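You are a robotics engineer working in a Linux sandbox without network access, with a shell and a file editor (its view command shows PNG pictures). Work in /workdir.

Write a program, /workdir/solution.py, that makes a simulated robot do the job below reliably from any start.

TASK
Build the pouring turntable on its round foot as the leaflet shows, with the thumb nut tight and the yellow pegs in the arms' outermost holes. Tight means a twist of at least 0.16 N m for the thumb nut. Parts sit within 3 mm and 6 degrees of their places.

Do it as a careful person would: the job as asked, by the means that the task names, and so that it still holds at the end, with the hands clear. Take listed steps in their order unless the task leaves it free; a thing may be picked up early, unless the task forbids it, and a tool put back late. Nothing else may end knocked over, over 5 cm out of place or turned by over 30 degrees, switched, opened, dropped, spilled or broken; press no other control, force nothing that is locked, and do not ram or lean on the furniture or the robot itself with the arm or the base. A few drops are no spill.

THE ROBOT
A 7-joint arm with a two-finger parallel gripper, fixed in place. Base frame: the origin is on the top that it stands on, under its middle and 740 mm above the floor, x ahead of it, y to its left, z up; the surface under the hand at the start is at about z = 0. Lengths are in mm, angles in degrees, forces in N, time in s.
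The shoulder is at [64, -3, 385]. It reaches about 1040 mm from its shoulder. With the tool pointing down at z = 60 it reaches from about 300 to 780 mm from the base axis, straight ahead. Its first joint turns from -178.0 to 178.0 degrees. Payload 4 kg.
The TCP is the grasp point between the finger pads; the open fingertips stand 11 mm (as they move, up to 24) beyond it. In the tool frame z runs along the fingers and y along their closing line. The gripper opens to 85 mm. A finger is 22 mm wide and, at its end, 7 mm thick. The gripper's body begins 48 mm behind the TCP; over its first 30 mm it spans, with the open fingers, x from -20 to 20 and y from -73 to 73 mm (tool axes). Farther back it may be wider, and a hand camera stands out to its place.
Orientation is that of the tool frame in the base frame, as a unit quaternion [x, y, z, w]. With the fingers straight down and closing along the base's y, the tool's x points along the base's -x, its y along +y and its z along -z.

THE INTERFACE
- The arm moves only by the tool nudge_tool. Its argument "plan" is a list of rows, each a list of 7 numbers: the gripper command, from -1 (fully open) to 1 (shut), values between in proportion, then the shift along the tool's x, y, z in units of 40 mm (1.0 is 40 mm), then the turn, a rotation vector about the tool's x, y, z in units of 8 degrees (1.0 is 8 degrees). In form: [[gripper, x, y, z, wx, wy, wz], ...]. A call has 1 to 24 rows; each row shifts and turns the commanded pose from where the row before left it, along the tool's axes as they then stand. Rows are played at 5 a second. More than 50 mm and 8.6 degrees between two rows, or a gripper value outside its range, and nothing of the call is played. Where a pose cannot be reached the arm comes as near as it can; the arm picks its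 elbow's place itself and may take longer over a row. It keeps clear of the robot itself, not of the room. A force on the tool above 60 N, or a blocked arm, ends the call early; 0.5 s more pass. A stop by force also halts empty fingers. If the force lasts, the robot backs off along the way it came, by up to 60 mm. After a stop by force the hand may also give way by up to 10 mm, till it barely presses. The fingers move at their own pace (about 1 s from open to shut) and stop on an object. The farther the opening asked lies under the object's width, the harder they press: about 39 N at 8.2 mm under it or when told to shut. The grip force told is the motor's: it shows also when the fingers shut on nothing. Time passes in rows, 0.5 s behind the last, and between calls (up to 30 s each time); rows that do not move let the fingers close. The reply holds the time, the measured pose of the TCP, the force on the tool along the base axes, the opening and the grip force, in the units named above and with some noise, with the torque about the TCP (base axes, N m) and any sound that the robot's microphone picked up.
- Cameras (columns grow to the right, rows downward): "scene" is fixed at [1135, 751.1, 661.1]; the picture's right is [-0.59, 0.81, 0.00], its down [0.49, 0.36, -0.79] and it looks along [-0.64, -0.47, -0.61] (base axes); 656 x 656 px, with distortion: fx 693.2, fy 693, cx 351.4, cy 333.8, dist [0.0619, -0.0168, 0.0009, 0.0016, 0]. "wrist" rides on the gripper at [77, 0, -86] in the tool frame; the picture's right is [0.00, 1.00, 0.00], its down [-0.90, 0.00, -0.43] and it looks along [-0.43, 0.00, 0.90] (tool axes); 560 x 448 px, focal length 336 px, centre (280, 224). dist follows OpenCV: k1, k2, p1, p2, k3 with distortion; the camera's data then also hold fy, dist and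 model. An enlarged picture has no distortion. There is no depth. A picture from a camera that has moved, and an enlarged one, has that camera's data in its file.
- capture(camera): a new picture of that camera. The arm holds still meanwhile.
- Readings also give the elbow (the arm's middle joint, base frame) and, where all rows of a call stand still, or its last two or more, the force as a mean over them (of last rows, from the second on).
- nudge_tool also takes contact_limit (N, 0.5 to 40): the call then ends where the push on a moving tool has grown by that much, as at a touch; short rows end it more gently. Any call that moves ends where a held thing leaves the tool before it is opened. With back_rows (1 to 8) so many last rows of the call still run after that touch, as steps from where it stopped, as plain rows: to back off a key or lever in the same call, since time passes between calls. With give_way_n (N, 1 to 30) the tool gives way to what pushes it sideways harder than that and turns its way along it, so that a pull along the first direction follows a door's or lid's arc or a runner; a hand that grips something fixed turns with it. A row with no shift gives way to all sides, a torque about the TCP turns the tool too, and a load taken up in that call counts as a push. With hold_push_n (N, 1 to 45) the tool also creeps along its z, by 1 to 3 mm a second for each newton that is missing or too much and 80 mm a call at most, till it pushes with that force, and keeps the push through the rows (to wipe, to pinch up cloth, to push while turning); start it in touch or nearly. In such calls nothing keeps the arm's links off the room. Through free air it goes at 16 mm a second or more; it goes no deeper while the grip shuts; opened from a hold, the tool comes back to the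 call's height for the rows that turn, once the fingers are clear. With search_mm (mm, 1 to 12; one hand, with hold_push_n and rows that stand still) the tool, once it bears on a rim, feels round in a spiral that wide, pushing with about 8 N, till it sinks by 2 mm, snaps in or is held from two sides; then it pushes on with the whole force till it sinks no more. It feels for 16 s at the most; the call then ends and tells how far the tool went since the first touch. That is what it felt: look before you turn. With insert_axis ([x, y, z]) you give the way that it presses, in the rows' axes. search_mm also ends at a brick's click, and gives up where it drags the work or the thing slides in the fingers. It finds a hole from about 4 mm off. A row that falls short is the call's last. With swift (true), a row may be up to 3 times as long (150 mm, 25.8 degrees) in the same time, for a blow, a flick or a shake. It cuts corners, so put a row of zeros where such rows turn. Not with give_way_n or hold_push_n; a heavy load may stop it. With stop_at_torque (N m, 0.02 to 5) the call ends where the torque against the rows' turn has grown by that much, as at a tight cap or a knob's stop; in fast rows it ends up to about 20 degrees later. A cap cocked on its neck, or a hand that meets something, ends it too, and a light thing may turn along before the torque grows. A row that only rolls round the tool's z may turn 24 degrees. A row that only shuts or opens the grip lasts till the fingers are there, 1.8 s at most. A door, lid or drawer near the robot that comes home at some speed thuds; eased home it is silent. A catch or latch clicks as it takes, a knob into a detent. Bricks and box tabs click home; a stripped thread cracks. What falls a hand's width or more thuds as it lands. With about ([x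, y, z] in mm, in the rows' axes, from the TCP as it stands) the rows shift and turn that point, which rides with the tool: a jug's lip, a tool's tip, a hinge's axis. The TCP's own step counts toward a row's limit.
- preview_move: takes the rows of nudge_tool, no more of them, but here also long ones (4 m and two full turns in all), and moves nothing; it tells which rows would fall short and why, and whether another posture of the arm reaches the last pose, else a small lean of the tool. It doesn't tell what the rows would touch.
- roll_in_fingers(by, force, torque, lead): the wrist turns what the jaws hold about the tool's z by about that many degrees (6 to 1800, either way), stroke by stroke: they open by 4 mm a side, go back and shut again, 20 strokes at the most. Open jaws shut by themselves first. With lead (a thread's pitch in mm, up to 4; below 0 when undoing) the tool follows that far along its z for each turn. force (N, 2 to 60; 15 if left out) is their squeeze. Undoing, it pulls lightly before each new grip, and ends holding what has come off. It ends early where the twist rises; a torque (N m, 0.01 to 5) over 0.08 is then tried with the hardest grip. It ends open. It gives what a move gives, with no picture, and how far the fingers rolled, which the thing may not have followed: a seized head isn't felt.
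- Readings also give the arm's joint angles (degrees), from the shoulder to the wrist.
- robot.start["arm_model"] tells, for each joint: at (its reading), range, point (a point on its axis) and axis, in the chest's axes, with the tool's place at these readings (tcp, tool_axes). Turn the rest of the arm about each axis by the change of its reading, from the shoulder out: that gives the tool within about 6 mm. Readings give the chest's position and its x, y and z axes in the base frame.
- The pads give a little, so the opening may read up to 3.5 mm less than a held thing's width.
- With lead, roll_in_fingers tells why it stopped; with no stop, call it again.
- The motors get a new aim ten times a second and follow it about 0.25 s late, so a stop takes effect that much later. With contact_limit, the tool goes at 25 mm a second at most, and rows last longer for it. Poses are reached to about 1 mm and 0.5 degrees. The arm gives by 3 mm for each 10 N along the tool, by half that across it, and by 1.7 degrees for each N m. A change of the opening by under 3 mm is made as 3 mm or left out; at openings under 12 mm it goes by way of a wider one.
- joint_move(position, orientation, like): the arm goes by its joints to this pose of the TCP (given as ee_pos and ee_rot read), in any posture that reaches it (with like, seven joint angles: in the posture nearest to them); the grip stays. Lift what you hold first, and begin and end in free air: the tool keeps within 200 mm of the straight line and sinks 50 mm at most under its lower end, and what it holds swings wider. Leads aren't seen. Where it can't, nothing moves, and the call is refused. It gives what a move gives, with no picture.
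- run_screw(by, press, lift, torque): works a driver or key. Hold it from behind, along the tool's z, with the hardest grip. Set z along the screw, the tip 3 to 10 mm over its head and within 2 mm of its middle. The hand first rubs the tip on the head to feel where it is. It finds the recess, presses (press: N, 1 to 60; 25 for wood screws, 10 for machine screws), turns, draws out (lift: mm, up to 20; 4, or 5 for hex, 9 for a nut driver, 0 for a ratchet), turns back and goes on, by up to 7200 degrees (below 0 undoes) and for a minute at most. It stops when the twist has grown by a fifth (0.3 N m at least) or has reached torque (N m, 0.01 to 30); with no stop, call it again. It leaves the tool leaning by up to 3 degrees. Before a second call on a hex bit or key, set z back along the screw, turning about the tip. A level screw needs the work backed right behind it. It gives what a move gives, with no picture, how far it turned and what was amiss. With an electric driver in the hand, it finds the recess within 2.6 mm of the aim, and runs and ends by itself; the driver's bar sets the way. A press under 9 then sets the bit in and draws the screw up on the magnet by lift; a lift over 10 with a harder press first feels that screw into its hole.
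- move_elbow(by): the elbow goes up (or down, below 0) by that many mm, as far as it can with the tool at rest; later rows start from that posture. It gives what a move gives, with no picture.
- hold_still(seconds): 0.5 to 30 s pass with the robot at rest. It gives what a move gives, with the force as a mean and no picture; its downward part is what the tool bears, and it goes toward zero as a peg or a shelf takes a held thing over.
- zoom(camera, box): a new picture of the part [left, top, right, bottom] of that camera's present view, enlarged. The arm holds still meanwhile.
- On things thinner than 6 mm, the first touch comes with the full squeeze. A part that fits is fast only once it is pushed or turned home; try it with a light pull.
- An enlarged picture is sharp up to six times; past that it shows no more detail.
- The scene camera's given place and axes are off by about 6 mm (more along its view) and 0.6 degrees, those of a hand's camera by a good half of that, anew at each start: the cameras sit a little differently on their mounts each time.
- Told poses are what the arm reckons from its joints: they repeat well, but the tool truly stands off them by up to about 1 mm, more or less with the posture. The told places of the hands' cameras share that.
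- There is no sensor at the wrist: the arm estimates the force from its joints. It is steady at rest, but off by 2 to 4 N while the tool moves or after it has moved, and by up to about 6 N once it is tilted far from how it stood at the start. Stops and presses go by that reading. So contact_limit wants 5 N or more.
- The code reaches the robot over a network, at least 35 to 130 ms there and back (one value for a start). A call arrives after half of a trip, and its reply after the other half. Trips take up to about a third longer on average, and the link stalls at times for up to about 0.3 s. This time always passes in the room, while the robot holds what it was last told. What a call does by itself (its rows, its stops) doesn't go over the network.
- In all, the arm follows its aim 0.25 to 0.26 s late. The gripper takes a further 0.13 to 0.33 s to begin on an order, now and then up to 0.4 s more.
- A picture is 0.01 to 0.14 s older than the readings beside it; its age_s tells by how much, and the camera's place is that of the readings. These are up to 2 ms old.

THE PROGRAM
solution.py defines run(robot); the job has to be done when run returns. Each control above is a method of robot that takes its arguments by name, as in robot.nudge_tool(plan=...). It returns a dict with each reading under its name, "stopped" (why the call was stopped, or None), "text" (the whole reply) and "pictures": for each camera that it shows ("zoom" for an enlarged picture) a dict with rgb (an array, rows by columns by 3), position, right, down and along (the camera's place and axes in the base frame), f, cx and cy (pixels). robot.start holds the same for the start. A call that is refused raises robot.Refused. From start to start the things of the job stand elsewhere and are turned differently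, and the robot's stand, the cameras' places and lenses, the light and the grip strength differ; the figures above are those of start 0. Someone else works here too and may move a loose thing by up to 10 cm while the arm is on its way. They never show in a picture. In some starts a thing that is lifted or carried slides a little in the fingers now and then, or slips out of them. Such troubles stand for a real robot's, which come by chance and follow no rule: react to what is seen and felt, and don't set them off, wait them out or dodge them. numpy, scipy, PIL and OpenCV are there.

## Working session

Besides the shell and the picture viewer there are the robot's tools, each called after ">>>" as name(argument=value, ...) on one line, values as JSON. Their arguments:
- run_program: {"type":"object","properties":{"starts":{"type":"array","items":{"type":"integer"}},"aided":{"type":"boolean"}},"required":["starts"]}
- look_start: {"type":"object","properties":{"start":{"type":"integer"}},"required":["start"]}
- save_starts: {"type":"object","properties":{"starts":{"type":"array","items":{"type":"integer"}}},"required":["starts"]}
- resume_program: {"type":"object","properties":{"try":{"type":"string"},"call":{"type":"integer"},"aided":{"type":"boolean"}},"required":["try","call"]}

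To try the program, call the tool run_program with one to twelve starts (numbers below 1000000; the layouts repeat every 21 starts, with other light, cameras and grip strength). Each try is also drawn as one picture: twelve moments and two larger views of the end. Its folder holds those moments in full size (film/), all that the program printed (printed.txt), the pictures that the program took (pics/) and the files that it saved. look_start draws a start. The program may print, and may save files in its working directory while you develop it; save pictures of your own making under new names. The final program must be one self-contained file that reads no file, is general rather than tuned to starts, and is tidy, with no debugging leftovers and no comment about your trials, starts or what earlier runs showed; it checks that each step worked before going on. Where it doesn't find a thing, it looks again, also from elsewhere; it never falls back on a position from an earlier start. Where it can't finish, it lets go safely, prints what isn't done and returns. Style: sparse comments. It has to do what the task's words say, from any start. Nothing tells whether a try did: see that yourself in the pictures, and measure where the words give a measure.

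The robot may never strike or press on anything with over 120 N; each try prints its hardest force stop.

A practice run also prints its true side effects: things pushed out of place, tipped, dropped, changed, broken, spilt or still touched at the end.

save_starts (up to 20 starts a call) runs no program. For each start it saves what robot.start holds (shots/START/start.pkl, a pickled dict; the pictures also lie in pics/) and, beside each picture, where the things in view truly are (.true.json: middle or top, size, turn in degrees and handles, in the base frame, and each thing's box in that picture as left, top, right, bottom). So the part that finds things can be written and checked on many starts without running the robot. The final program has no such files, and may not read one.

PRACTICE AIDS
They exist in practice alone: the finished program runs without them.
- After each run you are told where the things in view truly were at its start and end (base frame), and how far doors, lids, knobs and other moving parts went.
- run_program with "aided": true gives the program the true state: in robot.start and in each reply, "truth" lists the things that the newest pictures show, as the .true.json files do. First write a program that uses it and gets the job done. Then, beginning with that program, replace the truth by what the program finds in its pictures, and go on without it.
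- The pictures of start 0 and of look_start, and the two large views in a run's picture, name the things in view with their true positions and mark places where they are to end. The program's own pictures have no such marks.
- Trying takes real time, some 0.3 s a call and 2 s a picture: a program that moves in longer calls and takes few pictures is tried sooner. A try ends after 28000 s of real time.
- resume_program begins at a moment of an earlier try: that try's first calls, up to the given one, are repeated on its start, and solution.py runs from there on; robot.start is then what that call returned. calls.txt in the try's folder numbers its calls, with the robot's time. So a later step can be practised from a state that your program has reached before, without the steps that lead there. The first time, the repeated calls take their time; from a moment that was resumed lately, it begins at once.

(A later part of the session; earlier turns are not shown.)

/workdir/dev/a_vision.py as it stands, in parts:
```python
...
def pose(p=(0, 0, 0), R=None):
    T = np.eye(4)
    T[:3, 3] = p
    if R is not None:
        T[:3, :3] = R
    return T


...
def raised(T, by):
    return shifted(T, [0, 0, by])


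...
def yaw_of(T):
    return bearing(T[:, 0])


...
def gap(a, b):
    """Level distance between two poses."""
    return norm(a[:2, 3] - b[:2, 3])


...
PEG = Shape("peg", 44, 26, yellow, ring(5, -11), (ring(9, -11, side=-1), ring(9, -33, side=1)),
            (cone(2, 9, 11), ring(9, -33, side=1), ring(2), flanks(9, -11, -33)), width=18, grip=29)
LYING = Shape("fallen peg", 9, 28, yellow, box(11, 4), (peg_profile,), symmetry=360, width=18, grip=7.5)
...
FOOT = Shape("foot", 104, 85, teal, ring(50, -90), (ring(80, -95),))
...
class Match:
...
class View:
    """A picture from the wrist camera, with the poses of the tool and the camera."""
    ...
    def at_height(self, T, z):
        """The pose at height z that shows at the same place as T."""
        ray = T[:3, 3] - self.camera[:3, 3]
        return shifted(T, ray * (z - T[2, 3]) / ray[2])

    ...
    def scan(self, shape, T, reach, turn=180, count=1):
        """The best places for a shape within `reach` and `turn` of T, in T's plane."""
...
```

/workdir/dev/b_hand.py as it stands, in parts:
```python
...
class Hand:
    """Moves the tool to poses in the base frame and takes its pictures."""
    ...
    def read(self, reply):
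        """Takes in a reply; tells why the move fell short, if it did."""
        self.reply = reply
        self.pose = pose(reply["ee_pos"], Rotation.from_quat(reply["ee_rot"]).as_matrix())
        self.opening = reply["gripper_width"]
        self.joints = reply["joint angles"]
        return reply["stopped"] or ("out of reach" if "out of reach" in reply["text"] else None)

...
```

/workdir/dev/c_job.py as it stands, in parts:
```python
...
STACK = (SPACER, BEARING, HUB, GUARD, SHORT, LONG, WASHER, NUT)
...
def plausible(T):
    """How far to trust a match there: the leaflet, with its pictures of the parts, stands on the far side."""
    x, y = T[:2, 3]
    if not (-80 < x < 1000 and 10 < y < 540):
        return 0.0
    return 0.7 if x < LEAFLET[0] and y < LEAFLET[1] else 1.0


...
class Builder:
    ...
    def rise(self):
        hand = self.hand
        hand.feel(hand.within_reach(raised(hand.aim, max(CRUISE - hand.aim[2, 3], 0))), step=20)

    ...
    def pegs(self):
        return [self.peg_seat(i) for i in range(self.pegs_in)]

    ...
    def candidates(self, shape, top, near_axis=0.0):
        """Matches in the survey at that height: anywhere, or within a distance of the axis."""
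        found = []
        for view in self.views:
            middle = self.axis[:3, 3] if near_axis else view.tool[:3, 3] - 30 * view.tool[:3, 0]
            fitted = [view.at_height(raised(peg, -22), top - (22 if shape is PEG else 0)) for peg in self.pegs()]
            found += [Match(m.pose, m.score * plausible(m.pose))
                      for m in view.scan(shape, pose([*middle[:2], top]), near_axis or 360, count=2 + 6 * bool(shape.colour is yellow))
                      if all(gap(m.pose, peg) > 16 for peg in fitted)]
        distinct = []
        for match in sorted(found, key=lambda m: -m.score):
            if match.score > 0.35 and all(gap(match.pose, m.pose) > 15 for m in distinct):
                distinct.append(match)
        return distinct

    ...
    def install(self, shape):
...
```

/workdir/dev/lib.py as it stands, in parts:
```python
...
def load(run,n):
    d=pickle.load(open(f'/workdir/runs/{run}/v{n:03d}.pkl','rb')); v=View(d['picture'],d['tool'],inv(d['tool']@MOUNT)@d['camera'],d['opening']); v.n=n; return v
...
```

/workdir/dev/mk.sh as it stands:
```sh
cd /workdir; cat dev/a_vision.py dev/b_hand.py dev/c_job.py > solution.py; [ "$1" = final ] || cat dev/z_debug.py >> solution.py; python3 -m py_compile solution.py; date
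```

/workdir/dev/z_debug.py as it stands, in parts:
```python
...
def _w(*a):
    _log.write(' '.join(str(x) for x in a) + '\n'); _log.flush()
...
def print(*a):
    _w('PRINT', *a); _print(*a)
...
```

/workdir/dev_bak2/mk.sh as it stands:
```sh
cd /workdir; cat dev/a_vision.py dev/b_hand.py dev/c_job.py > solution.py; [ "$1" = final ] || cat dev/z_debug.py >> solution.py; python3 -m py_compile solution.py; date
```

```bash
cd /workdir; sed -n 370,720p dev/c_job.py
```

```text
        else:
            hand.feel(T, step=6, settle=1, contact_limit=8)
        hand.grip(0)
        note("picked", shape.name, hand.opening, (hand.pose[:3, 3] - T[:3, 3]).round(2), "lean", round(lean_of(T), 1), "bend", round(hand.bend(T), 1), "part", part[:3, 3].round(1))
        if not self.holds():
            raise Trouble(f"the fingers missed the {shape.name}")
        held = inv(hand.pose) @ part
        held[1, 3] = 0
        if shape is LYING:
            held = held @ ON_SIDE
        if shape in (PEG, LYING, HUB) and self.width == shape.width:
            along = held[:3, 2] * [1, 0, 1]
            held[:3, :3] = rot(np.degrees(np.cross(held[:3, 2], along / norm(along)))) @ held[:3, :3]
        self.held = held

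    def grasp(self, shape, part, T):
        """Takes a part with the tool at T and lifts it, with a last look on the way."""
        hand = self.hand
        self.width = width_in(shape, part, T)
        opening = self.width + (6 if shape in ARMS and self.failed else 10)
        clear, way = max(shape.grip + 10, 30), run_up(shape, T)
        hand.set_opening(opening)
        self.travel(standoff(T, way), standoff(T, clear))
        try:
            if gap(part, self.axis) > 3:
                seen = self.measure(shape, part, 8)
                if seen is None or gap(seen, part) > 8:
                    raise Trouble(f"the {shape.name} is not where it was seen")
                turn = yaw_of(seen) - yaw_of(part) if shape.symmetry and shape is not GUARD else 0
                turn = nearest(turn, 0, shape.symmetry or 360)
                part, T = seen, upright(seen[:3, 3], turn) @ pose(-part[:3, 3]) @ T
            hand.move(standoff(T, clear), settle=1)
            self.close_on(shape, part, T)
            self.emptied.append(part)
            self.origins.setdefault(shape, part)
            hand.move(standoff(hand.aim, way), step=10)
        except Trouble:
            self.held = None
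            self.failed.append(T)
            hand.grip(opening)
            hand.feel(standoff(T, way), step=20)
            raise
        overlap = PLATE[1] + 12 + (62 if shape is GUARD else shape.radius) - part[1, 3]
        if overlap > 0 and part[0, 3] < PLATE[0] + 75:
            hand.move(shifted(hand.aim, [0, overlap, 0]), step=20)

    def pick(self, shape, part=None):
        if part is None:
            shape, part = self.find(shape)
        if shape is WASHER and abs(part[2, 3] - shape.height - STANDS[WASHER]) < 2 and gap(part, self.axis) > 100:
            rails = self.close_view.scan(RAILS, raised(part, -shape.height), 3)[0].pose
            rails = self.close_view.fit(RAILS, rails, (3, 3, 0), (0, 0, 5)).pose
            yaw = nearest(yaw_of(rails), self.hand.outward(part[:, 3]) - 30, 180)
            T = raised(self.grasp_pose(shape, part, yaw), -6)
        else:
            T = self.grasp_pose(shape, part)
        self.grasp(shape, part, T)

    # ---- setting down

    def free_place(self, shape):
        """Where a part can rest: in an emptied place on a board, away from the stack."""
        owners = [s for s in (SPACER, BEARING, NUT) if s in self.placed]
        if shape in ARMS + (GUARD,) or not owners:
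            return upright(self.origins[shape][:3, 3], yaw_of(self.origins[shape]))
        owner = max(owners, key=lambda s: min(gap(self.origins[s], self.axis), 200))
        return raised(pose(self.origins[owner][:3, 3]), shape.height - owner.height)

    def set_down(self, shape, T):
        hand = self.hand
        self.travel(raised(T, 15))
        if not self.holds():
            raise Trouble(f"the {shape.name} left the fingers")
        hand.feel(raised(T, -4), step=3, settle=1, contact_limit=5)
        note("set down", shape.name, (hand.pose - T)[:3, 3].round(2), (hand.pose @ self.held)[:3, 3].round(1))
        part, self.held = hand.pose @ self.held, None
        hand.grip(self.width + 12)
        hand.move(standoff(hand.aim, 55), step=12)
        return part

    def put_aside(self, shape):
        """Stands the held part in a free place, with the wrist on the side away from the stack."""
        hand = self.hand
        place = self.free_place(shape)
        out = hand.outward(place[:, 3])
        if shape is PEG and lean_of(inv(self.held)) > 60:
            self.take_peg_aslant(upright(self.free_place(LYING)[:3, 3], out - 70))
        options = [place @ upright([0, 0, 0], turn) @ inv(self.held)
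                   for turn in range(0, 360, 180 if shape in ARMS else 10)]
        part = self.set_down(shape, max(options, key=lambda T: (
            hand.reaches(T), abs(nearest(yaw_of(T) - out, 0, 360)) < 120, -T[:3, 2] @ heading(out + 90))))
        self.put_by = shape, upright(part[:3, 3], yaw_of(part))

    def take_peg_aslant(self, place):
        """Lays down a peg that is held crosswise, and takes it with the hand leaning half way to its axis."""
        lying = place @ ON_SIDE
        rolled = lying @ upright([0, 0, 0], bearing(inv(lying)[:, 2]) - bearing(-inv(self.held)[:, 2]))
        self.set_down(PEG, rolled @ inv(self.held))
        self.grasp(LYING, place, place @ pose([4, 0, 2], pointing(0, 50)) @ pose([0, 0, -fingertip(PEG.width)]))

    # ---- putting in place

    def see_held(self, shape):
        """Measures how the part lies in the fingers."""
        hand = self.hand
        middle = apply(hand.pose @ self.held, [0, 0, -shape.height / 2 if shape in (PEG, HUB) else 0])
        view = hand.look(middle, min(shape.radius, 40) + 8)
        expected = view.tool @ self.held
        axes = view.tool[:3, :3]
        yaw = 3 if shape.symmetry else 0

        def fit(start, roll, pitch):
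            return view.fit(shape, start, (4, 1.5, 4), (roll, pitch, yaw), prior=expected, axes=axes)

        found = view.scan(shape, expected, 8, turn=4)[0].pose
        play = (4, 4) if shape in ARMS else (0, 0)
        match = fit(expected, *play)
        slid = best_of(fit(view.at_height(found, found[2, 3] - by), *play) for by in (0, 3, 7))
        if slid.score > match.score + 0.04:
            match = slid
        for pitch in (0, -7, 7, -14, 14) if match.score < 0.8 else (0,):
            turned = pose(match.pose[:3, 3], rot(pitch * axes[:, 1]) @ expected[:3, :3])
            tilted = fit(view.scan(shape, turned, 4, turn=4)[0].pose, 3, 6)
            if tilted.score > match.score + 0.06:
                match = tilted
        held = inv(view.tool) @ match.pose
        note("held", shape.name, "expected", self.held[:3, 3].round(2), "moved", (held - self.held)[:3, 3].round(2),
             rotvec(held[:3, :3] @ self.held[:3, :3].T).round(2), round(match.score, 2))
        if match.score > 0.4:
            self.held = held
        return match.score > 0.4

    def tool_for(self, shape, seat, yaw):
        """The tool's pose, turned to about `yaw`, that puts the held part at `seat`."""
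        turn = yaw - yaw_of(seat @ inv(self.held))
        if shape.symmetry:
            turn = round(turn / shape.symmetry) * shape.symmetry
        return seat @ upright([0, 0, 0], turn) @ inv(self.held)

    def expected_seat(self, shape):
        if shape is PEG:
            return self.peg_seat(self.pegs_in)
        yaw = self.hand.outward(self.axis[:, 3]) + 45
        if shape in (GUARD, SHORT):
            yaw = nearest(yaw_of(self.placed.get(GUARD, self.placed[HUB])), yaw, 90)
        if shape is LONG:
            yaw = yaw_of(self.placed[SHORT]) + 90
        return upright([*self.axis[:2, 3], SEATS[shape]], yaw)

    def see_cross(self):
        """Looks how the arms are turned on the spindle."""
        self.travel(pose(self.axis[:3, 3] + [0, 0, 190], pointing(60)))
        view = self.hand.look()
        guess = upright([*self.axis[:2, 3], SEATS[LONG]], yaw_of(self.placed[LONG]))
        start = view.scan(CROSS, guess, 5, turn=90)[0]
        match = view.fit(CROSS, start.pose, (1, 1, 1), (0.3, 0.3, 5))
        if match.score < 0.5:
            self.foot_lost = True
            raise Trouble("the arms are not where they were")
        self.placed[LONG], self.placed[SHORT] = match.pose, match.pose @ upright([0, 0, 0], 90)

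    def see_seat(self, shape):
        """Looks where the held part has to go."""
        hand = self.hand
        if shape is PEG:
            hole = raised(self.expected_seat(PEG), PIN - PEG.height)
            view = hand.look(hole[:3, 3], 14)
            match = view.fit(HOLE, view.scan(HOLE, hole, 8)[0].pose, (5, 5, 0), FIXED, reach=0.8)
            if match.score < 0.5:
                raise Trouble("the peg's hole was not seen")
            return raised(match.pose, PEG.height - PIN)
        self.see_spindle()
        seat = self.expected_seat(shape)
        if shape in (GUARD, SHORT, LONG):
            guess = upright([*self.axis[:2, 3], SEATS[HUB]], yaw_of(seat))
            view = hand.look(guess[:3, 3], 24)
            start = view.scan(SHANK, guess, 1)[0].pose
            shank = view.fit(SHANK, start, (0.3, 0.3, 0.3), (0, 0, 5),
                             prior=pose(guess[:3, 3], start[:3, :3]), reach=0.7).pose
            note("shank", (shank - guess)[:3, 3].round(2), round(yaw_of(shank) - yaw_of(guess), 2))
            seat = upright([*shank[:2, 3], SEATS[shape]], yaw_of(shank))
        return seat

    def lower(self, shape, seat, T):
        """Lowers the held part to its seat. Where it catches, it is lifted a
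        little, shifted and, if its bore is round, turned."""
        hand = self.hand
        lowest = SEATS[LONG] + fingertip(hand.opening) if shape is WASHER else self.axis[2, 3] - PALM
        short = max(lowest - T[2, 3], 0)
        turn = -11 if shape in (SPACER, BEARING, HUB, WASHER, NUT) else 0
        for i, nudge in enumerate(NUDGES):
            goal = seat @ upright([0, 0, 0], i * turn) @ inv(seat) @ T
            goal = shifted(goal, goal[:3, :2] @ nudge * [1, 1, 0])
            if i:
                clear = PIN + 3 if shape is PEG else hand.pose[2, 3] - T[2, 3] + 5
                hand.move(raised(hand.aim, 5), raised(goal, clear), step=3, settle=2)
            stopped = hand.feel(raised(goal, short or -2), step=4, settle=1, contact_limit=6)
            if not self.holds():
                raise Trouble(f"the {shape.name} left the fingers")
            left = hand.pose[2, 3] - T[2, 3] - short
            note("down", shape.name, i, "left", (hand.pose - goal)[:3, 3].round(2), "short", round(short, 1), bool(stopped))
            if left < (SLACK[shape] if i or shape in (NUT, PEG) else 1.5):
                return
        raise Trouble(f"the {shape.name} did not go down")

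    def put(self, shape, attempt):
        hand = self.hand
        seat = self.expected_seat(shape)
        yaw = hand.outward(seat[:, 3]) + {PEG: 0, LONG: -30}.get(shape, 30 + 5 * attempt)
        if shape is PEG and hand.bend(self.tool_for(shape, seat, yaw)) < 9:
            yaw += 90
        entry = PIN if shape is PEG else self.axis[2, 3] - seat[2, 3] + shape.height
        T = raised(self.tool_for(shape, seat, yaw), entry + 14)
        aside = [0, 42, 0] if shape in ARMS else [-{GUARD: 80, PEG: 22}.get(shape, shape.radius + 12), 0, 0]
        self.travel(shifted(T, T[:3, :3] @ aside * [1, 1, 0]))
        if not self.holds():
            raise Trouble(f"the {shape.name} left the fingers")
        if not self.see_held(shape) and attempt % 3 == 2 or lean_of(inv(self.held)) > STEEP + 5:
            self.put_aside(shape)
            raise Trouble(f"the {shape.name} lay badly in the fingers")
        seat = self.see_seat(shape)
        T = self.tool_for(shape, seat, yaw)
        hand.move(raised(T, entry + 9), settle=3)
        self.at_seat = True
        hand.move(raised(T, entry + 3), step=3, settle=2)
        self.lower(shape, seat, T)
        if shape is NUT:
            self.tighten()
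        self.let_go(shape)

    def let_go(self, shape):
        hand = self.hand
        self.held = None
        hand.grip(shape.width + 10)
        hand.move(raised(hand.aim, max(150 - hand.aim[2, 3], 45)), step=20, settle=2)

    def tighten(self):
        hand = self.hand
        self.held = None
        for _ in range(6):
            stopped = hand.read(self.robot.roll_in_fingers(by=1800, force=15, torque=TORQUE, lead=1.25))
            hand.aim = hand.pose
            if stopped:
                self.tight = "torque asked for" in stopped
                break

    def see_placed(self, shape):
        """The part's pose if it is over its seat, at any height, else None."""
        hand = self.hand
        seat = self.expected_seat(shape)
        if gap(hand.aim, seat) > ARM_HOLD + 8 or hand.aim[2, 3] > 200:
            self.travel(pose([*seat[:2, 3], CRUISE], pointing(hand.outward(seat[:, 3]))))
        if shape not in (PEG, NUT):
            self.see_spindle()
            seat = self.expected_seat(shape)
        view = hand.look(apply(seat, [0, 0, -15 if shape is PEG else 0]), {GUARD: 70}.get(shape, min(shape.radius, 60) + 12))
        fits = []
        for by in range(0, int(max(self.axis[2, 3] + shape.height - seat[2, 3], PIN)), 4):
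            start = view.scan(shape, raised(seat, by), 2, turn=12 if shape in ARMS else 45)[0].pose
            fits.append(view.fit(shape, start, (1, 1, 3) if shape is PEG else (0.2, 0.2, 3),
                                 (0, 0, 5 if shape.symmetry else 0), prior=pose(raised(seat, by)[:3, 3], start[:3, :3])))
            if fits[0].score > 0.7:
                break
        match = max(fits, key=lambda m: m.score + 0.2 * (abs(m.pose[2, 3] - seat[2, 3]) < 3))
        note("placed", shape.name, (match.pose - seat)[:3, 3].round(2), round(match.score, 2), np.array(match.shares))
        return match.pose if match.score > 0.4 and match.pose[2, 3] > seat[2, 3] - 4 else None

    def is_done(self, shape, part):
        if part[2, 3] > SEATS[shape] + (2 if shape is WASHER else 3) or shape is NUT and not self.tight:
            return False
        if shape is PEG:
            self.pegs_in += 1
        else:
            self.placed[shape] = part
        return True

    # ---- the order of work

    def advance(self, shape, attempt):
        """Takes the next step with a part; tells when it is seen to be in place."""
        if not self.calibrated:
            self.calibrate()
        if self.foot_lost:
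            self.find_foot()
        if shape is PEG and not self.at_seat and (attempt or not self.pegs_in):
            self.see_cross()
        if self.held is None:
            part = self.see_placed(shape) if self.at_seat else None
            if part is not None and self.is_done(shape, part):
                return True
            if part is not None and shape is NUT:
                self.hand.move(self.grasp_pose(shape, part), step=8, settle=1, contact_limit=8)
                self.tighten()
                self.let_go(shape)
                return False
            self.at_seat = part is not None
            self.pick(shape, part)
            self.at_seat = False
        if lean_of(inv(self.held)) > STEEP + 5:
            self.put_aside(shape)
        else:
            self.put(shape, attempt)
        return False

    def recover(self):
        hand = self.hand
        if self.held is None or not self.holds():
            self.held = None
            self.views = []
            hand.grip(max(hand.opening, self.width + 10))
        self.rise()

    def install(self, shape):
        self.at_seat, self.put_by, self.failed = False, None, []
        searches = 0
        for attempt in range(14):
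            try:
                if self.advance(shape, attempt):
                    return True
            except (Trouble, self.robot.Refused) as trouble:
                print(f"{shape.name}: {trouble}")
                self.recover()
                if isinstance(trouble, Missing):
                    self.at_seat = True
                    searches += 1
                    if searches == 3:
                        break
        if self.held is not None:
            with suppress(Trouble, self.robot.Refused):
                self.put_aside(shape)
        return False

    def build(self):
        """Builds the turntable; tells what is left undone."""
        todo = list(STACK) + [PEG] * len(PEG_HOLES)
        while todo and self.install(todo[0]):
            del todo[0]
        self.rise()
        self.hand.feel(self.hand.within_reach(raised(self.hand.aim, 70)))
        return todo


def run(robot):
    undone = Builder(robot).build()
    if undone:
        print("Not done, still to be fitted:", ", ".join(shape.name for shape in undone))
    else:
        print("The turntable is built.")
```

```bash
cd /workdir; grep -n -B3 -A12 'rails' runs/013_start0/log.txt | cut -c1-220 | head -80; grep -n -A8 'def pick' dev_bak2/c_job.py
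```

```text
404-    scan v51 steel washer: [187. 404.  20.]@0=0.95
405-    fit v51 steel washer: [187.33 403.8   20.68] yaw -0.0 tilt 0.0 score 0.88 [1.   0.91 0.72]
406-    fit v51 steel washer: [187.25 403.55  20.06] yaw -0.0 tilt 0.0 score 0.85 [1.   0.84 0.72]
407:    scan v51 rails: [188. 404.  17.]@81=0.55
408-  >> t 251.1 [187.3, 403.1, 70.6] yaw -9 F [-0.4, -1.7, 1.2] w 40.1 j [98, 52, 38, 112, -57, 36, -29] 
409-  [v52 t=251.1 real=262 off=[1.13 0.02 0.03] noise=0.052 light=120]
410-    scan v52 steel washer: [187. 404.  20.]@-0=0.97
411-    fit v52 steel washer: [187.65 403.63  20.47] yaw -0.0 tilt 0.0 score 0.98 [1.   1.   0.93]
412-    fit v52 steel washer: [187.49 403.65  20.15] yaw -0.0 tilt 0.0 score 0.98 [1.   1.   0.95]
413-  >> t 252.2 [187.3, 403.1, 70.7] yaw -9 F [-0.5, -1.6, 1.2] w 40.1 j [98, 52, 38, 112, -57, 36, -29] 
414-  >> t 253.7 [187.2, 403.2, 48.8] yaw -9 F [1.8, -1.7, 0.5] w 40.1 j [96, 55, 35, 112, -60, 33, -27] 
415-  >> t 255.2 [187.4, 403.4, 36.3] yaw -9 F [0.4, -1.9, 2.1] w 40.3 j [95, 56, 34, 112, -61, 32, -26] 
416-  >> t 256.2 [187.2, 403.3, 40.9] yaw -9 F [0.5, -0.7, 1.8] w 40.1 j [95, 55, 34, 112, -61, 32, -26] 
417-  >> t 257.6 [187.2, 403.5, 41.0] yaw -9 F [0.2, -1.8, 0.1] w 28.3 j [96, 56, 35, 111, -60, 33, -27] 
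418-* picked steel washer 28.3 [-0.29 -0.15  0.33] lean 0.0 bend 17.8 part [187.5 403.7  20.1]
419-  >> t 258.9 [187.3, 403.7, 71.4] yaw -9 F [1.1, -1.0, 0.8] w 28.3 j [98, 52, 39, 112, -56, 36, -30] 
345:    def pick(self, shape, part=None):
346-        if part is None:
347-            shape, part = self.find(shape)
348-        yaw = None
349-        if shape is WASHER and abs(part[2, 3] - shape.height - STANDS[WASHER]) < 2:
350-            rails = self.close_view.scan(RAILS, raised(part, -shape.height), 3)[0]
351-            yaw = nearest(yaw_of(rails.pose) + 90, self.hand.outward(part[:, 3]) - 30, 180)
352-        self.grasp(shape, part, lambda part: self.grasp_pose(shape, part, yaw))
353-
```

```bash
cd /workdir; cat dev/lib.py; python3 - <<'E'
exec(open('/workdir/dev/lib.py').read())
import pickle
from PIL import Image
ims=[]
for n in (51,52):
    d=pickle.load(open(f'runs/013_start0/v{n:03d}.pkl','rb'))
    print(n, yaw_of(d['tool']), d['tool'][:3,3])
    ims.append(d['picture']['rgb'])
Image.fromarray(np.hstack(ims)).save('/tmp/w.png')
E
```

```text
import sys,pickle,re,glob,json
from dataclasses import replace
from PIL import Image
exec(''.join(open(f'/workdir/dev/{f}.py').read() for f in ('a_vision','b_hand','c_job')))
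note=print
np.set_printoptions(suppress=True,linewidth=220,precision=2)
def load(run,n):
    d=pickle.load(open(f'/workdir/runs/{run}/v{n:03d}.pkl','rb')); v=View(d['picture'],d['tool'],inv(d['tool']@MOUNT)@d['camera'],d['opening']); v.n=n; return v
def scanr(v,T,mk,vals):
    eye=apply(inv(T),v.camera[:3,3]); res=[]
    for a in vals:
        p,t=mk(a)(eye); e,n,vis,f=v._edges(apply(T,p),t@T[:3,:3].T,3)
        miss=abs(((v.project(apply(T,p))-e)*n).sum(1))
        res.append((f&(miss<0.8)).sum()/max(vis.sum(),15))
    res=np.array(res)
    return [(round(float(vals[i]),2),round(float(res[i]),2)) for i in range(1,len(vals)-1) if res[i]>=res[i-1] and res[i]>res[i+1] and res[i]>.3]
def heldviews(run,name='peg'):
    out=[];last=None
    for l in open(f'/workdir/runs/{run}/log.txt'):
        m=re.match(r'\s+fit v(\d+) ',l)
        if m: last=int(m[1])
        m=re.match(r'\* held '+name+r' expected \[(.*?)\] moved',l)
        if m: out.append((last,np.array([float(x) for x in m[1].split()])))
    return out
def draw(v,shape,T,scale=2,gain=1.5):
    im=cv2.resize(np.clip(v.rgb*gain,0,255).astype(np.uint8),None,fx=scale,fy=scale,interpolation=cv2.INTER_CUBIC); eye=apply(inv(T),v.camera[:3,3])
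    for o in shape.edges or shape.outlines:
        for u in v.project(apply(T,o(eye)[0])):
            ok=v.sample(v.clear,u[None,None])[0,0]>.5
            cv2.circle(im,(int(round((u[0]+.5)*scale-.5)),int(round((u[1]+.5)*scale-.5))),2,(255,0,255) if ok else (0,255,255),-1)
    return im
51 72.30111902315082 [187.28 404.93  95.22]
52 -8.92516304867564 [187.08 403.38  70.66]
```

View /tmp/w.png

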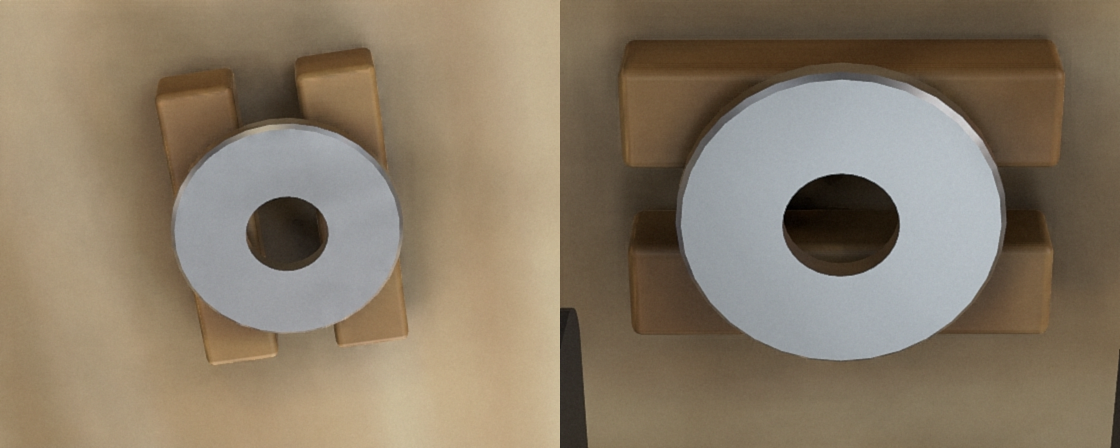

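```bash
cd /workdir; cat dev/x_base.py dev/x1.py dev/t6.py; head -20 runs/013_start0/calls.txt; ls runs/013_start0 | head -20; ls shots | head -30
```

```text
def F(hand):
    t = hand.reply['text']
    m = [l for l in t.split('\n') if l.startswith('mean force')]
    return f"pos {hand.pose[:3,3].round(2)} F {m[0][11:] if m else hand.reply['ft_force']} T {hand.reply['torque']} w {hand.opening}"

def bare_hand(robot):
    import pickle
    s0 = pickle.load(open('/workdir/shots/0/start.pkl', 'rb'))
    st = dict(robot.start); st['arm_model'] = s0['arm_model']; st['pictures'] = s0['pictures']
    class R:
        start = st
        def __getattr__(self, k): return getattr(robot, k)
    return Hand(R())
def run(robot):
    hand = bare_hand(robot); hand.command = 1.0
    T0 = hand.pose.copy()
    C = np.array([437.0, 211.1, 0])
    def at(dx, dy, z, yaw): return pose(C) @ upright([0,0,0], yaw) @ pose(-C) @ shifted(T0, [dx-.15, dy+.2, z - T0[2,3]])
    for yaw, dx, dy in ((0, 0, 0), (0,.7,0), (0,-.7,0), (0,0,.7), (0,0,-.7), (-21,0,0), (-28,.5,.5), (-50,-.5,-.5), (-14,.7,-.7), (10,-.7,.7)):
        hand.feel(at(dx, dy, 124, yaw), step=3, settle=3); hand.trim()
        hand.feel(at(dx, dy, 119, yaw), step=3, settle=2); hand.trim()
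        hand.feel(at(dx, dy, 105, yaw), step=3, settle=1, contact_limit=6)
        out = [f'{yaw} {dx} {dy}', hand.pose[:3,3].round(1)]
        for k in range(3):
            z = hand.pose[2,3]
            if z < 108: break
            ps = [shifted(at(dx, dy, z - 1.2, yaw), heading(45 * i) * (0.5 + 0.055 * i)) for i in range(23)]
            hand.play(ps + [at(dx, dy, z - 1.2, yaw)])
            out += ['circ', hand.pose[:3,3].round(1), hand.reply['ft_force']]
            hand.feel(at(dx, dy, 105, yaw), step=3, settle=1, contact_limit=6)
            out += ['down', hand.pose[2,3].round(1)]
        _print(*out)
    hand.feel(at(0, 0, 124, yaw), step=3, settle=3)
import json,glob,pickle,time
src=''.join(open(f'/workdir/dev/{f}.py').read() for f in ('a_vision','b_hand','c_job')); exec(src); note=print
np.set_printoptions(suppress=True,linewidth=200,precision=1)
N={'brass spacer':SPACER,'thrust bearing':BEARING,'turntable hub':HUB,'drip guard':GUARD,'short turntable arm':SHORT,'long turntable arm':LONG,'steel washer':WASHER,'thumb nut':NUT,'canvas peg':PEG}
def builder(s):
    class R: start=pickle.load(open(f'/workdir/shots/{s}/start.pkl','rb'))
    R.start.setdefault('stopped',None); R.start.setdefault('text','')
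    return Builder(R)
if __name__=='__main__':
  for s in range(20):
    th=json.load(open(glob.glob(f'/workdir/shots/{s}/pics/*scene.true.json')[0]))['things']; b=builder(s); out=[]
    F=[t for t in th if t['name']=='turntable foot'][0]; b.axis=pose([*F['centre'][:2],104])
    for name,sh in N.items():
        for t in th:
            if t['name']!=name: continue
            part=upright([*t['centre'][:2],t['foot_top_z'][1]],t['yaw']); T=b.grasp_pose(sh,part)
            room=b.room(np.vstack([apply(standoff(T,by),hand_points(sh.width+10)) for by in range(0,100,10)]))
            out.append(f"{sh.name[:4]}:{nearest(yaw_of(T)-b.hand.outward(T[:,3]),0,360):.0f}/{lean_of(T):.0f}/{room:.0f}")
        if sh is not PEG: b.placed[sh]=upright([*F['centre'][:2],SEATS[sh]],90*(sh is LONG))
    print(s,*out)
  # fallen peg frames
  b.origins={SPACER:pose([273,385,21])}; b.placed={SPACER:0}
  part=upright([500,400,9],33); T=raised(pose(part[:3,3],pointing(213)),17); b.held=inv(T)@part@ON_SIDE
  print('lean',lean_of(inv(b.held)))
  b.set_down=lambda sh,T:(print('set down',T[:3,3],yaw_of(T),lean_of(T),T[:3,2],b.hand.bend(T),(T@b.held)[:3,2:].T),T@b.held)[1]
  def g(sh,part,ch):
    T=ch(part); b.held=inv(T)@part@ON_SIDE; print('grasp',T[:3,3],yaw_of(T),lean_of(T),T[:3,2],b.hand.bend(T),'low',apply(T,hand_points(28))[:,2].min())
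  b.grasp=g; b.put_aside(PEG); print(b.put_by[1][:3,3])
1 3.6 s nudge_tool
2 3.6 s capture
3 6.6 s nudge_tool
4 6.7 s capture
5 9.3 s nudge_tool
6 9.4 s zoom
7 12.9 s nudge_tool
8 12.9 s zoom
9 16.6 s nudge_tool
10 16.6 s zoom
11 20.4 s nudge_tool
12 20.4 s zoom
13 24.6 s nudge_tool
14 24.7 s zoom
15 26.6 s nudge_tool
16 26.6 s zoom
17 27.7 s nudge_tool
18 29.3 s nudge_tool
19 30.4 s nudge_tool
20 31.6 s nudge_tool
calls.txt
film
film.png
log.txt
o003.jpg
o004.jpg
o005.jpg
o006.jpg
o007.jpg
o008.jpg
o009.jpg
o010.jpg
o011.jpg
o012.jpg
o013.jpg
o014.jpg
o015.jpg
o016.jpg
o017.jpg
o018.jpg
0
1
10
11
12
13
14
15
16
17
18
19
2
3
4
5
6
7
8
9
```

```bash
cd /workdir; python3 - <<'E'
p='dev/c_job.py'; s=open(p).read()
old='''        found = []
        for view in self.views:
            middle = self.axis[:3, 3] if near_axis else view.tool[:3, 3] - 30 * view.tool[:3, 0]
            fitted = [view.at_height(raised(peg, -22), top - (22 if shape is PEG else 0)) for peg in self.pegs()]
            found += [Match(m.pose, m.score * plausible(m.pose))
                      for m in view.scan(shape, pose([*middle[:2], top]), near_axis or 360, count=2 + 6 * bool(shape.colour is yellow))
                      if all(gap(m.pose, peg) > 16 for peg in fitted)]
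'''
new='''        found = []
        count = 8 if shape in (PEG, LYING) else 2
        for view in self.views:
            middle = self.axis[:3, 3] if near_axis else view.tool[:3, 3] - 30 * view.tool[:3, 0]
            fitted = [view.at_height(raised(peg, -22), top - (22 if shape is PEG else 0)) for peg in self.pegs()]
            found += [Match(m.pose, m.score * plausible(m.pose))
                      for m in view.scan(shape, pose([*middle[:2], top]), near_axis or 360, count=count)
                      if all(gap(m.pose, peg) > 16 for peg in fitted)]
'''
assert old in s; open(p,'w').write(s.replace(old,new))
p='dev/t6.py'; s=open(p).read()
s=s.replace("for by in range(0,100,10)]))","for by in range(0,100,10)]),part)")
s=s[:s.index("  # fallen peg frames")]
open(p,'w').write(s)
E
cat >> dev/z_debug.py <<'E'
_SH = {s.name: s for s in STACK + (PEG, FOOT, LYING)}
_install = Builder.install
def _install2(self, shape):
    d = {k: v for k, v in self.__dict__.items() if k not in ('robot', 'hand', 'close_view', 'put_by')}
    d['views'] = [dict(picture=dict(rgb=v.rgb.astype(np.uint8), f=v.f, cx=v.centre[0] + .5, cy=v.centre[1] + .5), tool=v.tool, n=v.n) for v in self.views]
    for k in ('origins', 'placed'): d[k] = {s.name: T for s, T in d[k].items()}
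    h = {k: v for k, v in self.hand.__dict__.items() if k not in ('robot', 'reply')}
    name = f'state_{len(self.placed) + self.pegs_in}.pkl'
    _pk.dump((d, h, self.hand.reply['t']), open(name, 'wb'))
    _w('* ==== install', shape.name, name, 't', self.hand.reply['t'])
    return _install(self, shape)
Builder.install = _install2
_run = run
def run(robot):
    if robot.start['t'] < 1: return _run(robot)
    path = open('/workdir/dev/resume.txt').read().split()
    d, h, t = _pk.load(open(path[0], 'rb'))
    hand = Hand.__new__(Hand); hand.__dict__.update(h); hand.robot = robot
    robot.start.setdefault('stopped', None); hand.read(robot.start)
    b = Builder.__new__(Builder); b.__dict__.update(d); b.robot = robot; b.hand = hand; b.put_by = None
    for k in ('origins', 'placed'): setattr(b, k, {_SH[n]: T for n, T in d[k].items()})
    b.views = [View(v['picture'], v['tool'], hand.mount_error, 85) for v in d['views']]
    for v, w in zip(b.views, d['views']): v.n = 900 + w['n']
    todo = (list(STACK) + [PEG] * 4)[len(b.placed) + b.pegs_in:]
    g = globals(); g.update(b=b, hand=hand, todo=todo, robot=robot)
    for f in path[1:]: exec(open(f).read(), g)
    while todo and b.install(todo[0]): del todo[0]
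    b.rise(); print('left', [s.name for s in todo])
E
time python3 dev/t6.py; sh dev/mk.sh
```

```text
0 bras:0/0/87 thru:0/0/61 hub:-39/7/51 drip:0/10/16 shor:87/8/119 long:88/22/135 stee:0/0/119 thum:0/0/135 peg:0/0/85 peg:0/0/76 peg:0/0/88 peg:0/0/30
1 bras:0/0/143 thru:0/0/89 hub:-39/6/51 drip:0/10/23 shor:73/0/108 long:75/14/109 stee:0/0/157 thum:0/0/141 peg:0/0/53 peg:0/0/42 peg:0/0/42 peg:0/0/30
2 bras:0/0/80 thru:0/0/60 hub:44/8/25 drip:0/9/26 shor:80/2/99 long:81/16/109 stee:0/0/111 thum:0/0/155 peg:0/0/71 peg:0/0/80 peg:0/0/78 peg:0/0/19
3 bras:0/0/127 thru:0/1/82 hub:-41/8/81 drip:0/10/17 shor:73/10/144 long:76/24/142 stee:0/0/136 thum:0/0/141 peg:0/3/96 peg:0/0/74 peg:0/0/61 peg:0/0/53
4 bras:0/0/108 thru:0/0/68 hub:-37/6/52 drip:0/10/19 shor:67/1/109 long:70/14/106 stee:0/0/126 thum:0/0/144 peg:0/0/113 peg:0/0/92 peg:0/0/90 peg:0/0/44
5 bras:0/0/103 thru:0/1/77 hub:43/8/18 drip:0/10/27 shor:73/2/139 long:75/16/143 stee:0/0/122 thum:0/0/154 peg:0/0/82 peg:0/0/65 peg:0/0/66 peg:0/0/61
6 bras:0/0/77 thru:0/0/59 hub:-38/5/75 drip:0/9/26 shor:73/9/135 long:76/23/138 stee:0/0/108 thum:0/0/145 peg:0/2/73 peg:0/0/64 peg:0/0/63 peg:0/0/58
7 bras:0/0/114 thru:0/0/69 hub:-39/4/55 drip:0/8/31 shor:65/4/111 long:68/16/106 stee:0/0/136 thum:0/0/161 peg:0/0/114 peg:0/0/93 peg:0/0/88 peg:0/0/50
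8 bras:0/0/134 thru:0/0/83 hub:-44/8/59 drip:0/10/25 shor:57/1/157 long:61/13/147 stee:0/0/153 thum:0/0/155 peg:0/2/136 peg:0/0/100 peg:0/0/69 peg:0/0/53
9 bras:0/0/69 thru:0/1/56 hub:43/10/20 drip:0/10/21 shor:68/5/167 long:71/18/167 stee:0/0/98 thum:0/0/147 peg:0/1/103 peg:0/0/79 peg:0/0/81 peg:0/0/84
10 bras:0/0/122 thru:0/1/78 hub:43/9/22 drip:0/10/21 shor:73/6/107 long:75/20/110 stee:0/0/142 thum:0/0/148 peg:0/0/66 peg:0/0/54 peg:0/0/57 peg:0/0/32
11 bras:0/0/106 thru:0/0/68 hub:-39/7/51 drip:0/10/20 shor:72/6/172 long:75/20/178 stee:0/0/128 thum:0/0/145 peg:0/0/124 peg:0/0/103 peg:0/0/93 peg:0/0/94
12 bras:0/0/79 thru:0/1/65 hub:-44/10/66 drip:0/11/17 shor:63/4/152 long:66/16/155 stee:0/0/111 thum:0/0/139 peg:0/1/91 peg:0/0/67 peg:0/0/52 peg:0/0/50
13 bras:0/0/112 thru:0/1/82 hub:44/8/28 drip:0/10/24 shor:78/7/102 long:80/21/110 stee:0/0/137 thum:0/0/153 peg:0/0/67 peg:0/0/62 peg:0/0/69 peg:0/0/24
14 bras:0/0/89 thru:0/0/56 hub:-35/5/49 drip:0/10/21 shor:68/3/107 long:71/16/103 stee:0/0/110 thum:0/0/144 peg:0/0/101 peg:0/0/93 peg:0/0/91 peg:0/0/39
15 bras:0/0/119 thru:0/0/87 hub:-41/8/78 drip:0/10/21 shor:81/10/130 long:83/24/139 stee:0/0/135 thum:0/0/145 peg:0/0/78 peg:0/0/64 peg:0/0/70 peg:0/0/45
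16 bras:0/0/116 thru:0/2/72 hub:39/10/18 drip:0/10/18 shor:79/4/118 long:81/17/129 stee:0/0/132 thum:0/0/145 peg:0/0/80 peg:0/0/64 peg:0/0/57 peg:0/0/35
17 bras:0/0/111 thru:0/0/68 hub:-30/2/56 drip:0/8/28 shor:82/1/106 long:83/15/119 stee:0/0/133 thum:0/0/145 peg:0/0/64 peg:0/0/54 peg:0/0/59 peg:0/0/21
18 bras:0/0/90 thru:0/0/64 hub:-39/7/52 drip:0/10/17 shor:65/2/120 long:68/16/116 stee:0/0/114 thum:0/0/143 peg:0/0/104 peg:0/0/90 peg:0/0/86 peg:0/0/57
19 bras:0/0/137 thru:0/0/85 hub:-39/8/54 drip:0/10/18 shor:78/3/126 long:79/17/136 stee:0/0/145 thum:0/0/140 peg:0/0/79 peg:0/0/64 peg:0/0/66 peg:0/0/45
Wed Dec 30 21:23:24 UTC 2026
real	0m2.255s
user	0m2.299s
sys	0m0.116s
```

>>> run_program(starts=[1,2])

```text
start 1: the program ran to its end; ended at 546 s after 257 calls; force stops 0; side effects: none; picture: runs/014_start1/film.png
truly, at the start (base frame, mm): turntable foot middle [451.0, 271.0, 52.0], turned -155.0 degrees; brass spacer middle [198.0, 422.0, 15.0], turned -178.0 degrees; thrust bearing middle [200.0, 352.0, 15.0], turned -178.0 degrees; turntable hub middle [204.0, 262.0, 27.0], turned -158.0 degrees; drip guard middle [74.0, 262.0, 16.0], turned -168.0 degrees; short turntable arm middle [741.0, 255.0, 15.0], turned -89.0 degrees; long turntable arm middle [821.0, 257.0, 15.0], turned -89.0 degrees; steel washer middle [110.0, 423.0, 19.0], turned -178.0 degrees; canvas peg middle [644.0, 342.0, 34.0], turned -179.0 degrees; canvas peg middle [645.0, 282.0, 34.0], turned -179.0 degrees; canvas peg middle [647.0, 222.0, 34.0], turned -179.0 degrees; canvas peg middle [648.0, 162.0, 34.0], turned -179.0 degrees; thumb nut middle [28.0, 405.0, 16.0], turned -178.0 degrees; parts board middle [117.0, 319.0, 9.0], turned -178.0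 degrees
truly, at the end (base frame, mm): turntable foot middle [451.0, 271.0, 52.0], turned -155.0 degrees; drip guard middle [451.0, 271.0, 68.0], turned 169.0 degrees; short turntable arm middle [451.0, 271.0, 81.0], turned -101.0 degrees; long turntable arm middle [451.0, 271.0, 81.0], turned 169.0 degrees; steel washer middle [451.0, 271.0, 89.0], turned 155.0 degrees; canvas peg middle [341.0, 292.0, 98.0], turned -162.0 degrees; canvas peg middle [561.0, 250.0, 98.0], turned -178.0 degrees; canvas peg middle [434.0, 187.0, 98.0], turned -173.0 degrees; canvas peg middle [468.0, 356.0, 98.0], turned -145.0 degrees; thumb nut middle [451.0, 271.0, 99.0], turned 156.0 degrees; parts board middle [731.0, 255.0, 12.0], turned -179.0 degrees; turntable leaflet middle [414.0, -43.0, 133.0], turned -179.0 degrees
The turntable is built.

start 2: the program ran to its end; ended at 634 s after 325 calls; force stops 0; side effects: none; picture: runs/014_start2/film.png
truly, at the start (base frame, mm): turntable foot middle [410.0, 261.0, 52.0], turned 151.0 degrees; brass spacer middle [229.0, 405.0, 15.0], turned 173.0 degrees; thrust bearing middle [221.0, 336.0, 15.0], turned 173.0 degrees; turntable hub middle [210.0, 246.0, 27.0], turned -167.0 degrees; drip guard middle [81.0, 267.0, 16.0], turned -177.0 degrees; short turntable arm middle [749.0, 250.0, 15.0], turned -83.0 degrees; long turntable arm middle [828.0, 260.0, 15.0], turned -83.0 degrees; steel washer middle [143.0, 421.0, 19.0], turned 173.0 degrees; canvas peg middle [643.0, 328.0, 34.0], turned -173.0 degrees; canvas peg middle [651.0, 269.0, 34.0], turned -173.0 degrees; canvas peg middle [658.0, 209.0, 34.0], turned -173.0 degrees; canvas peg middle [665.0, 150.0, 34.0], turned -173.0 degrees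; thumb nut middle [59.0, 416.0, 16.0], turned 173.0 degrees; turntable leaflet middle [466.0, -66.0, 133.0], turned 174.0 degrees; parts board middle [739.0, 249.0, 12.0], turned -173.0 degrees
truly, at the end (base frame, mm): turntable foot middle [410.0, 261.0, 52.0], turned 151.0 degrees; drip guard middle [410.0, 261.0, 68.0], turned 168.0 degrees; short turntable arm middle [410.0, 261.0, 81.0], turned -102.0 degrees; long turntable arm middle [410.0, 261.0, 81.0], turned 168.0 degrees; steel washer middle [409.0, 261.0, 89.0], turned 157.0 degrees; canvas peg middle [300.0, 285.0, 98.0], turned -153.0 degrees; canvas peg middle [519.0, 238.0, 98.0], turned -170.0 degrees; canvas peg middle [427.0, 346.0, 98.0], turned -149.0 degrees; canvas peg middle [392.0, 177.0, 98.0], turned -159.0 degrees; thumb nut middle [410.0, 261.0, 99.0], turned 153.0 degrees; parts board middle [738.0, 249.0, 12.0], turned -173.0 degrees; turntable leaflet middle [466.0, -66.0, 133.0], turned 174.0 degrees
long arm: the long arm did not go down
long arm: the long arm did not go down
long arm: the long arm did not go down
The turntable is built.
```

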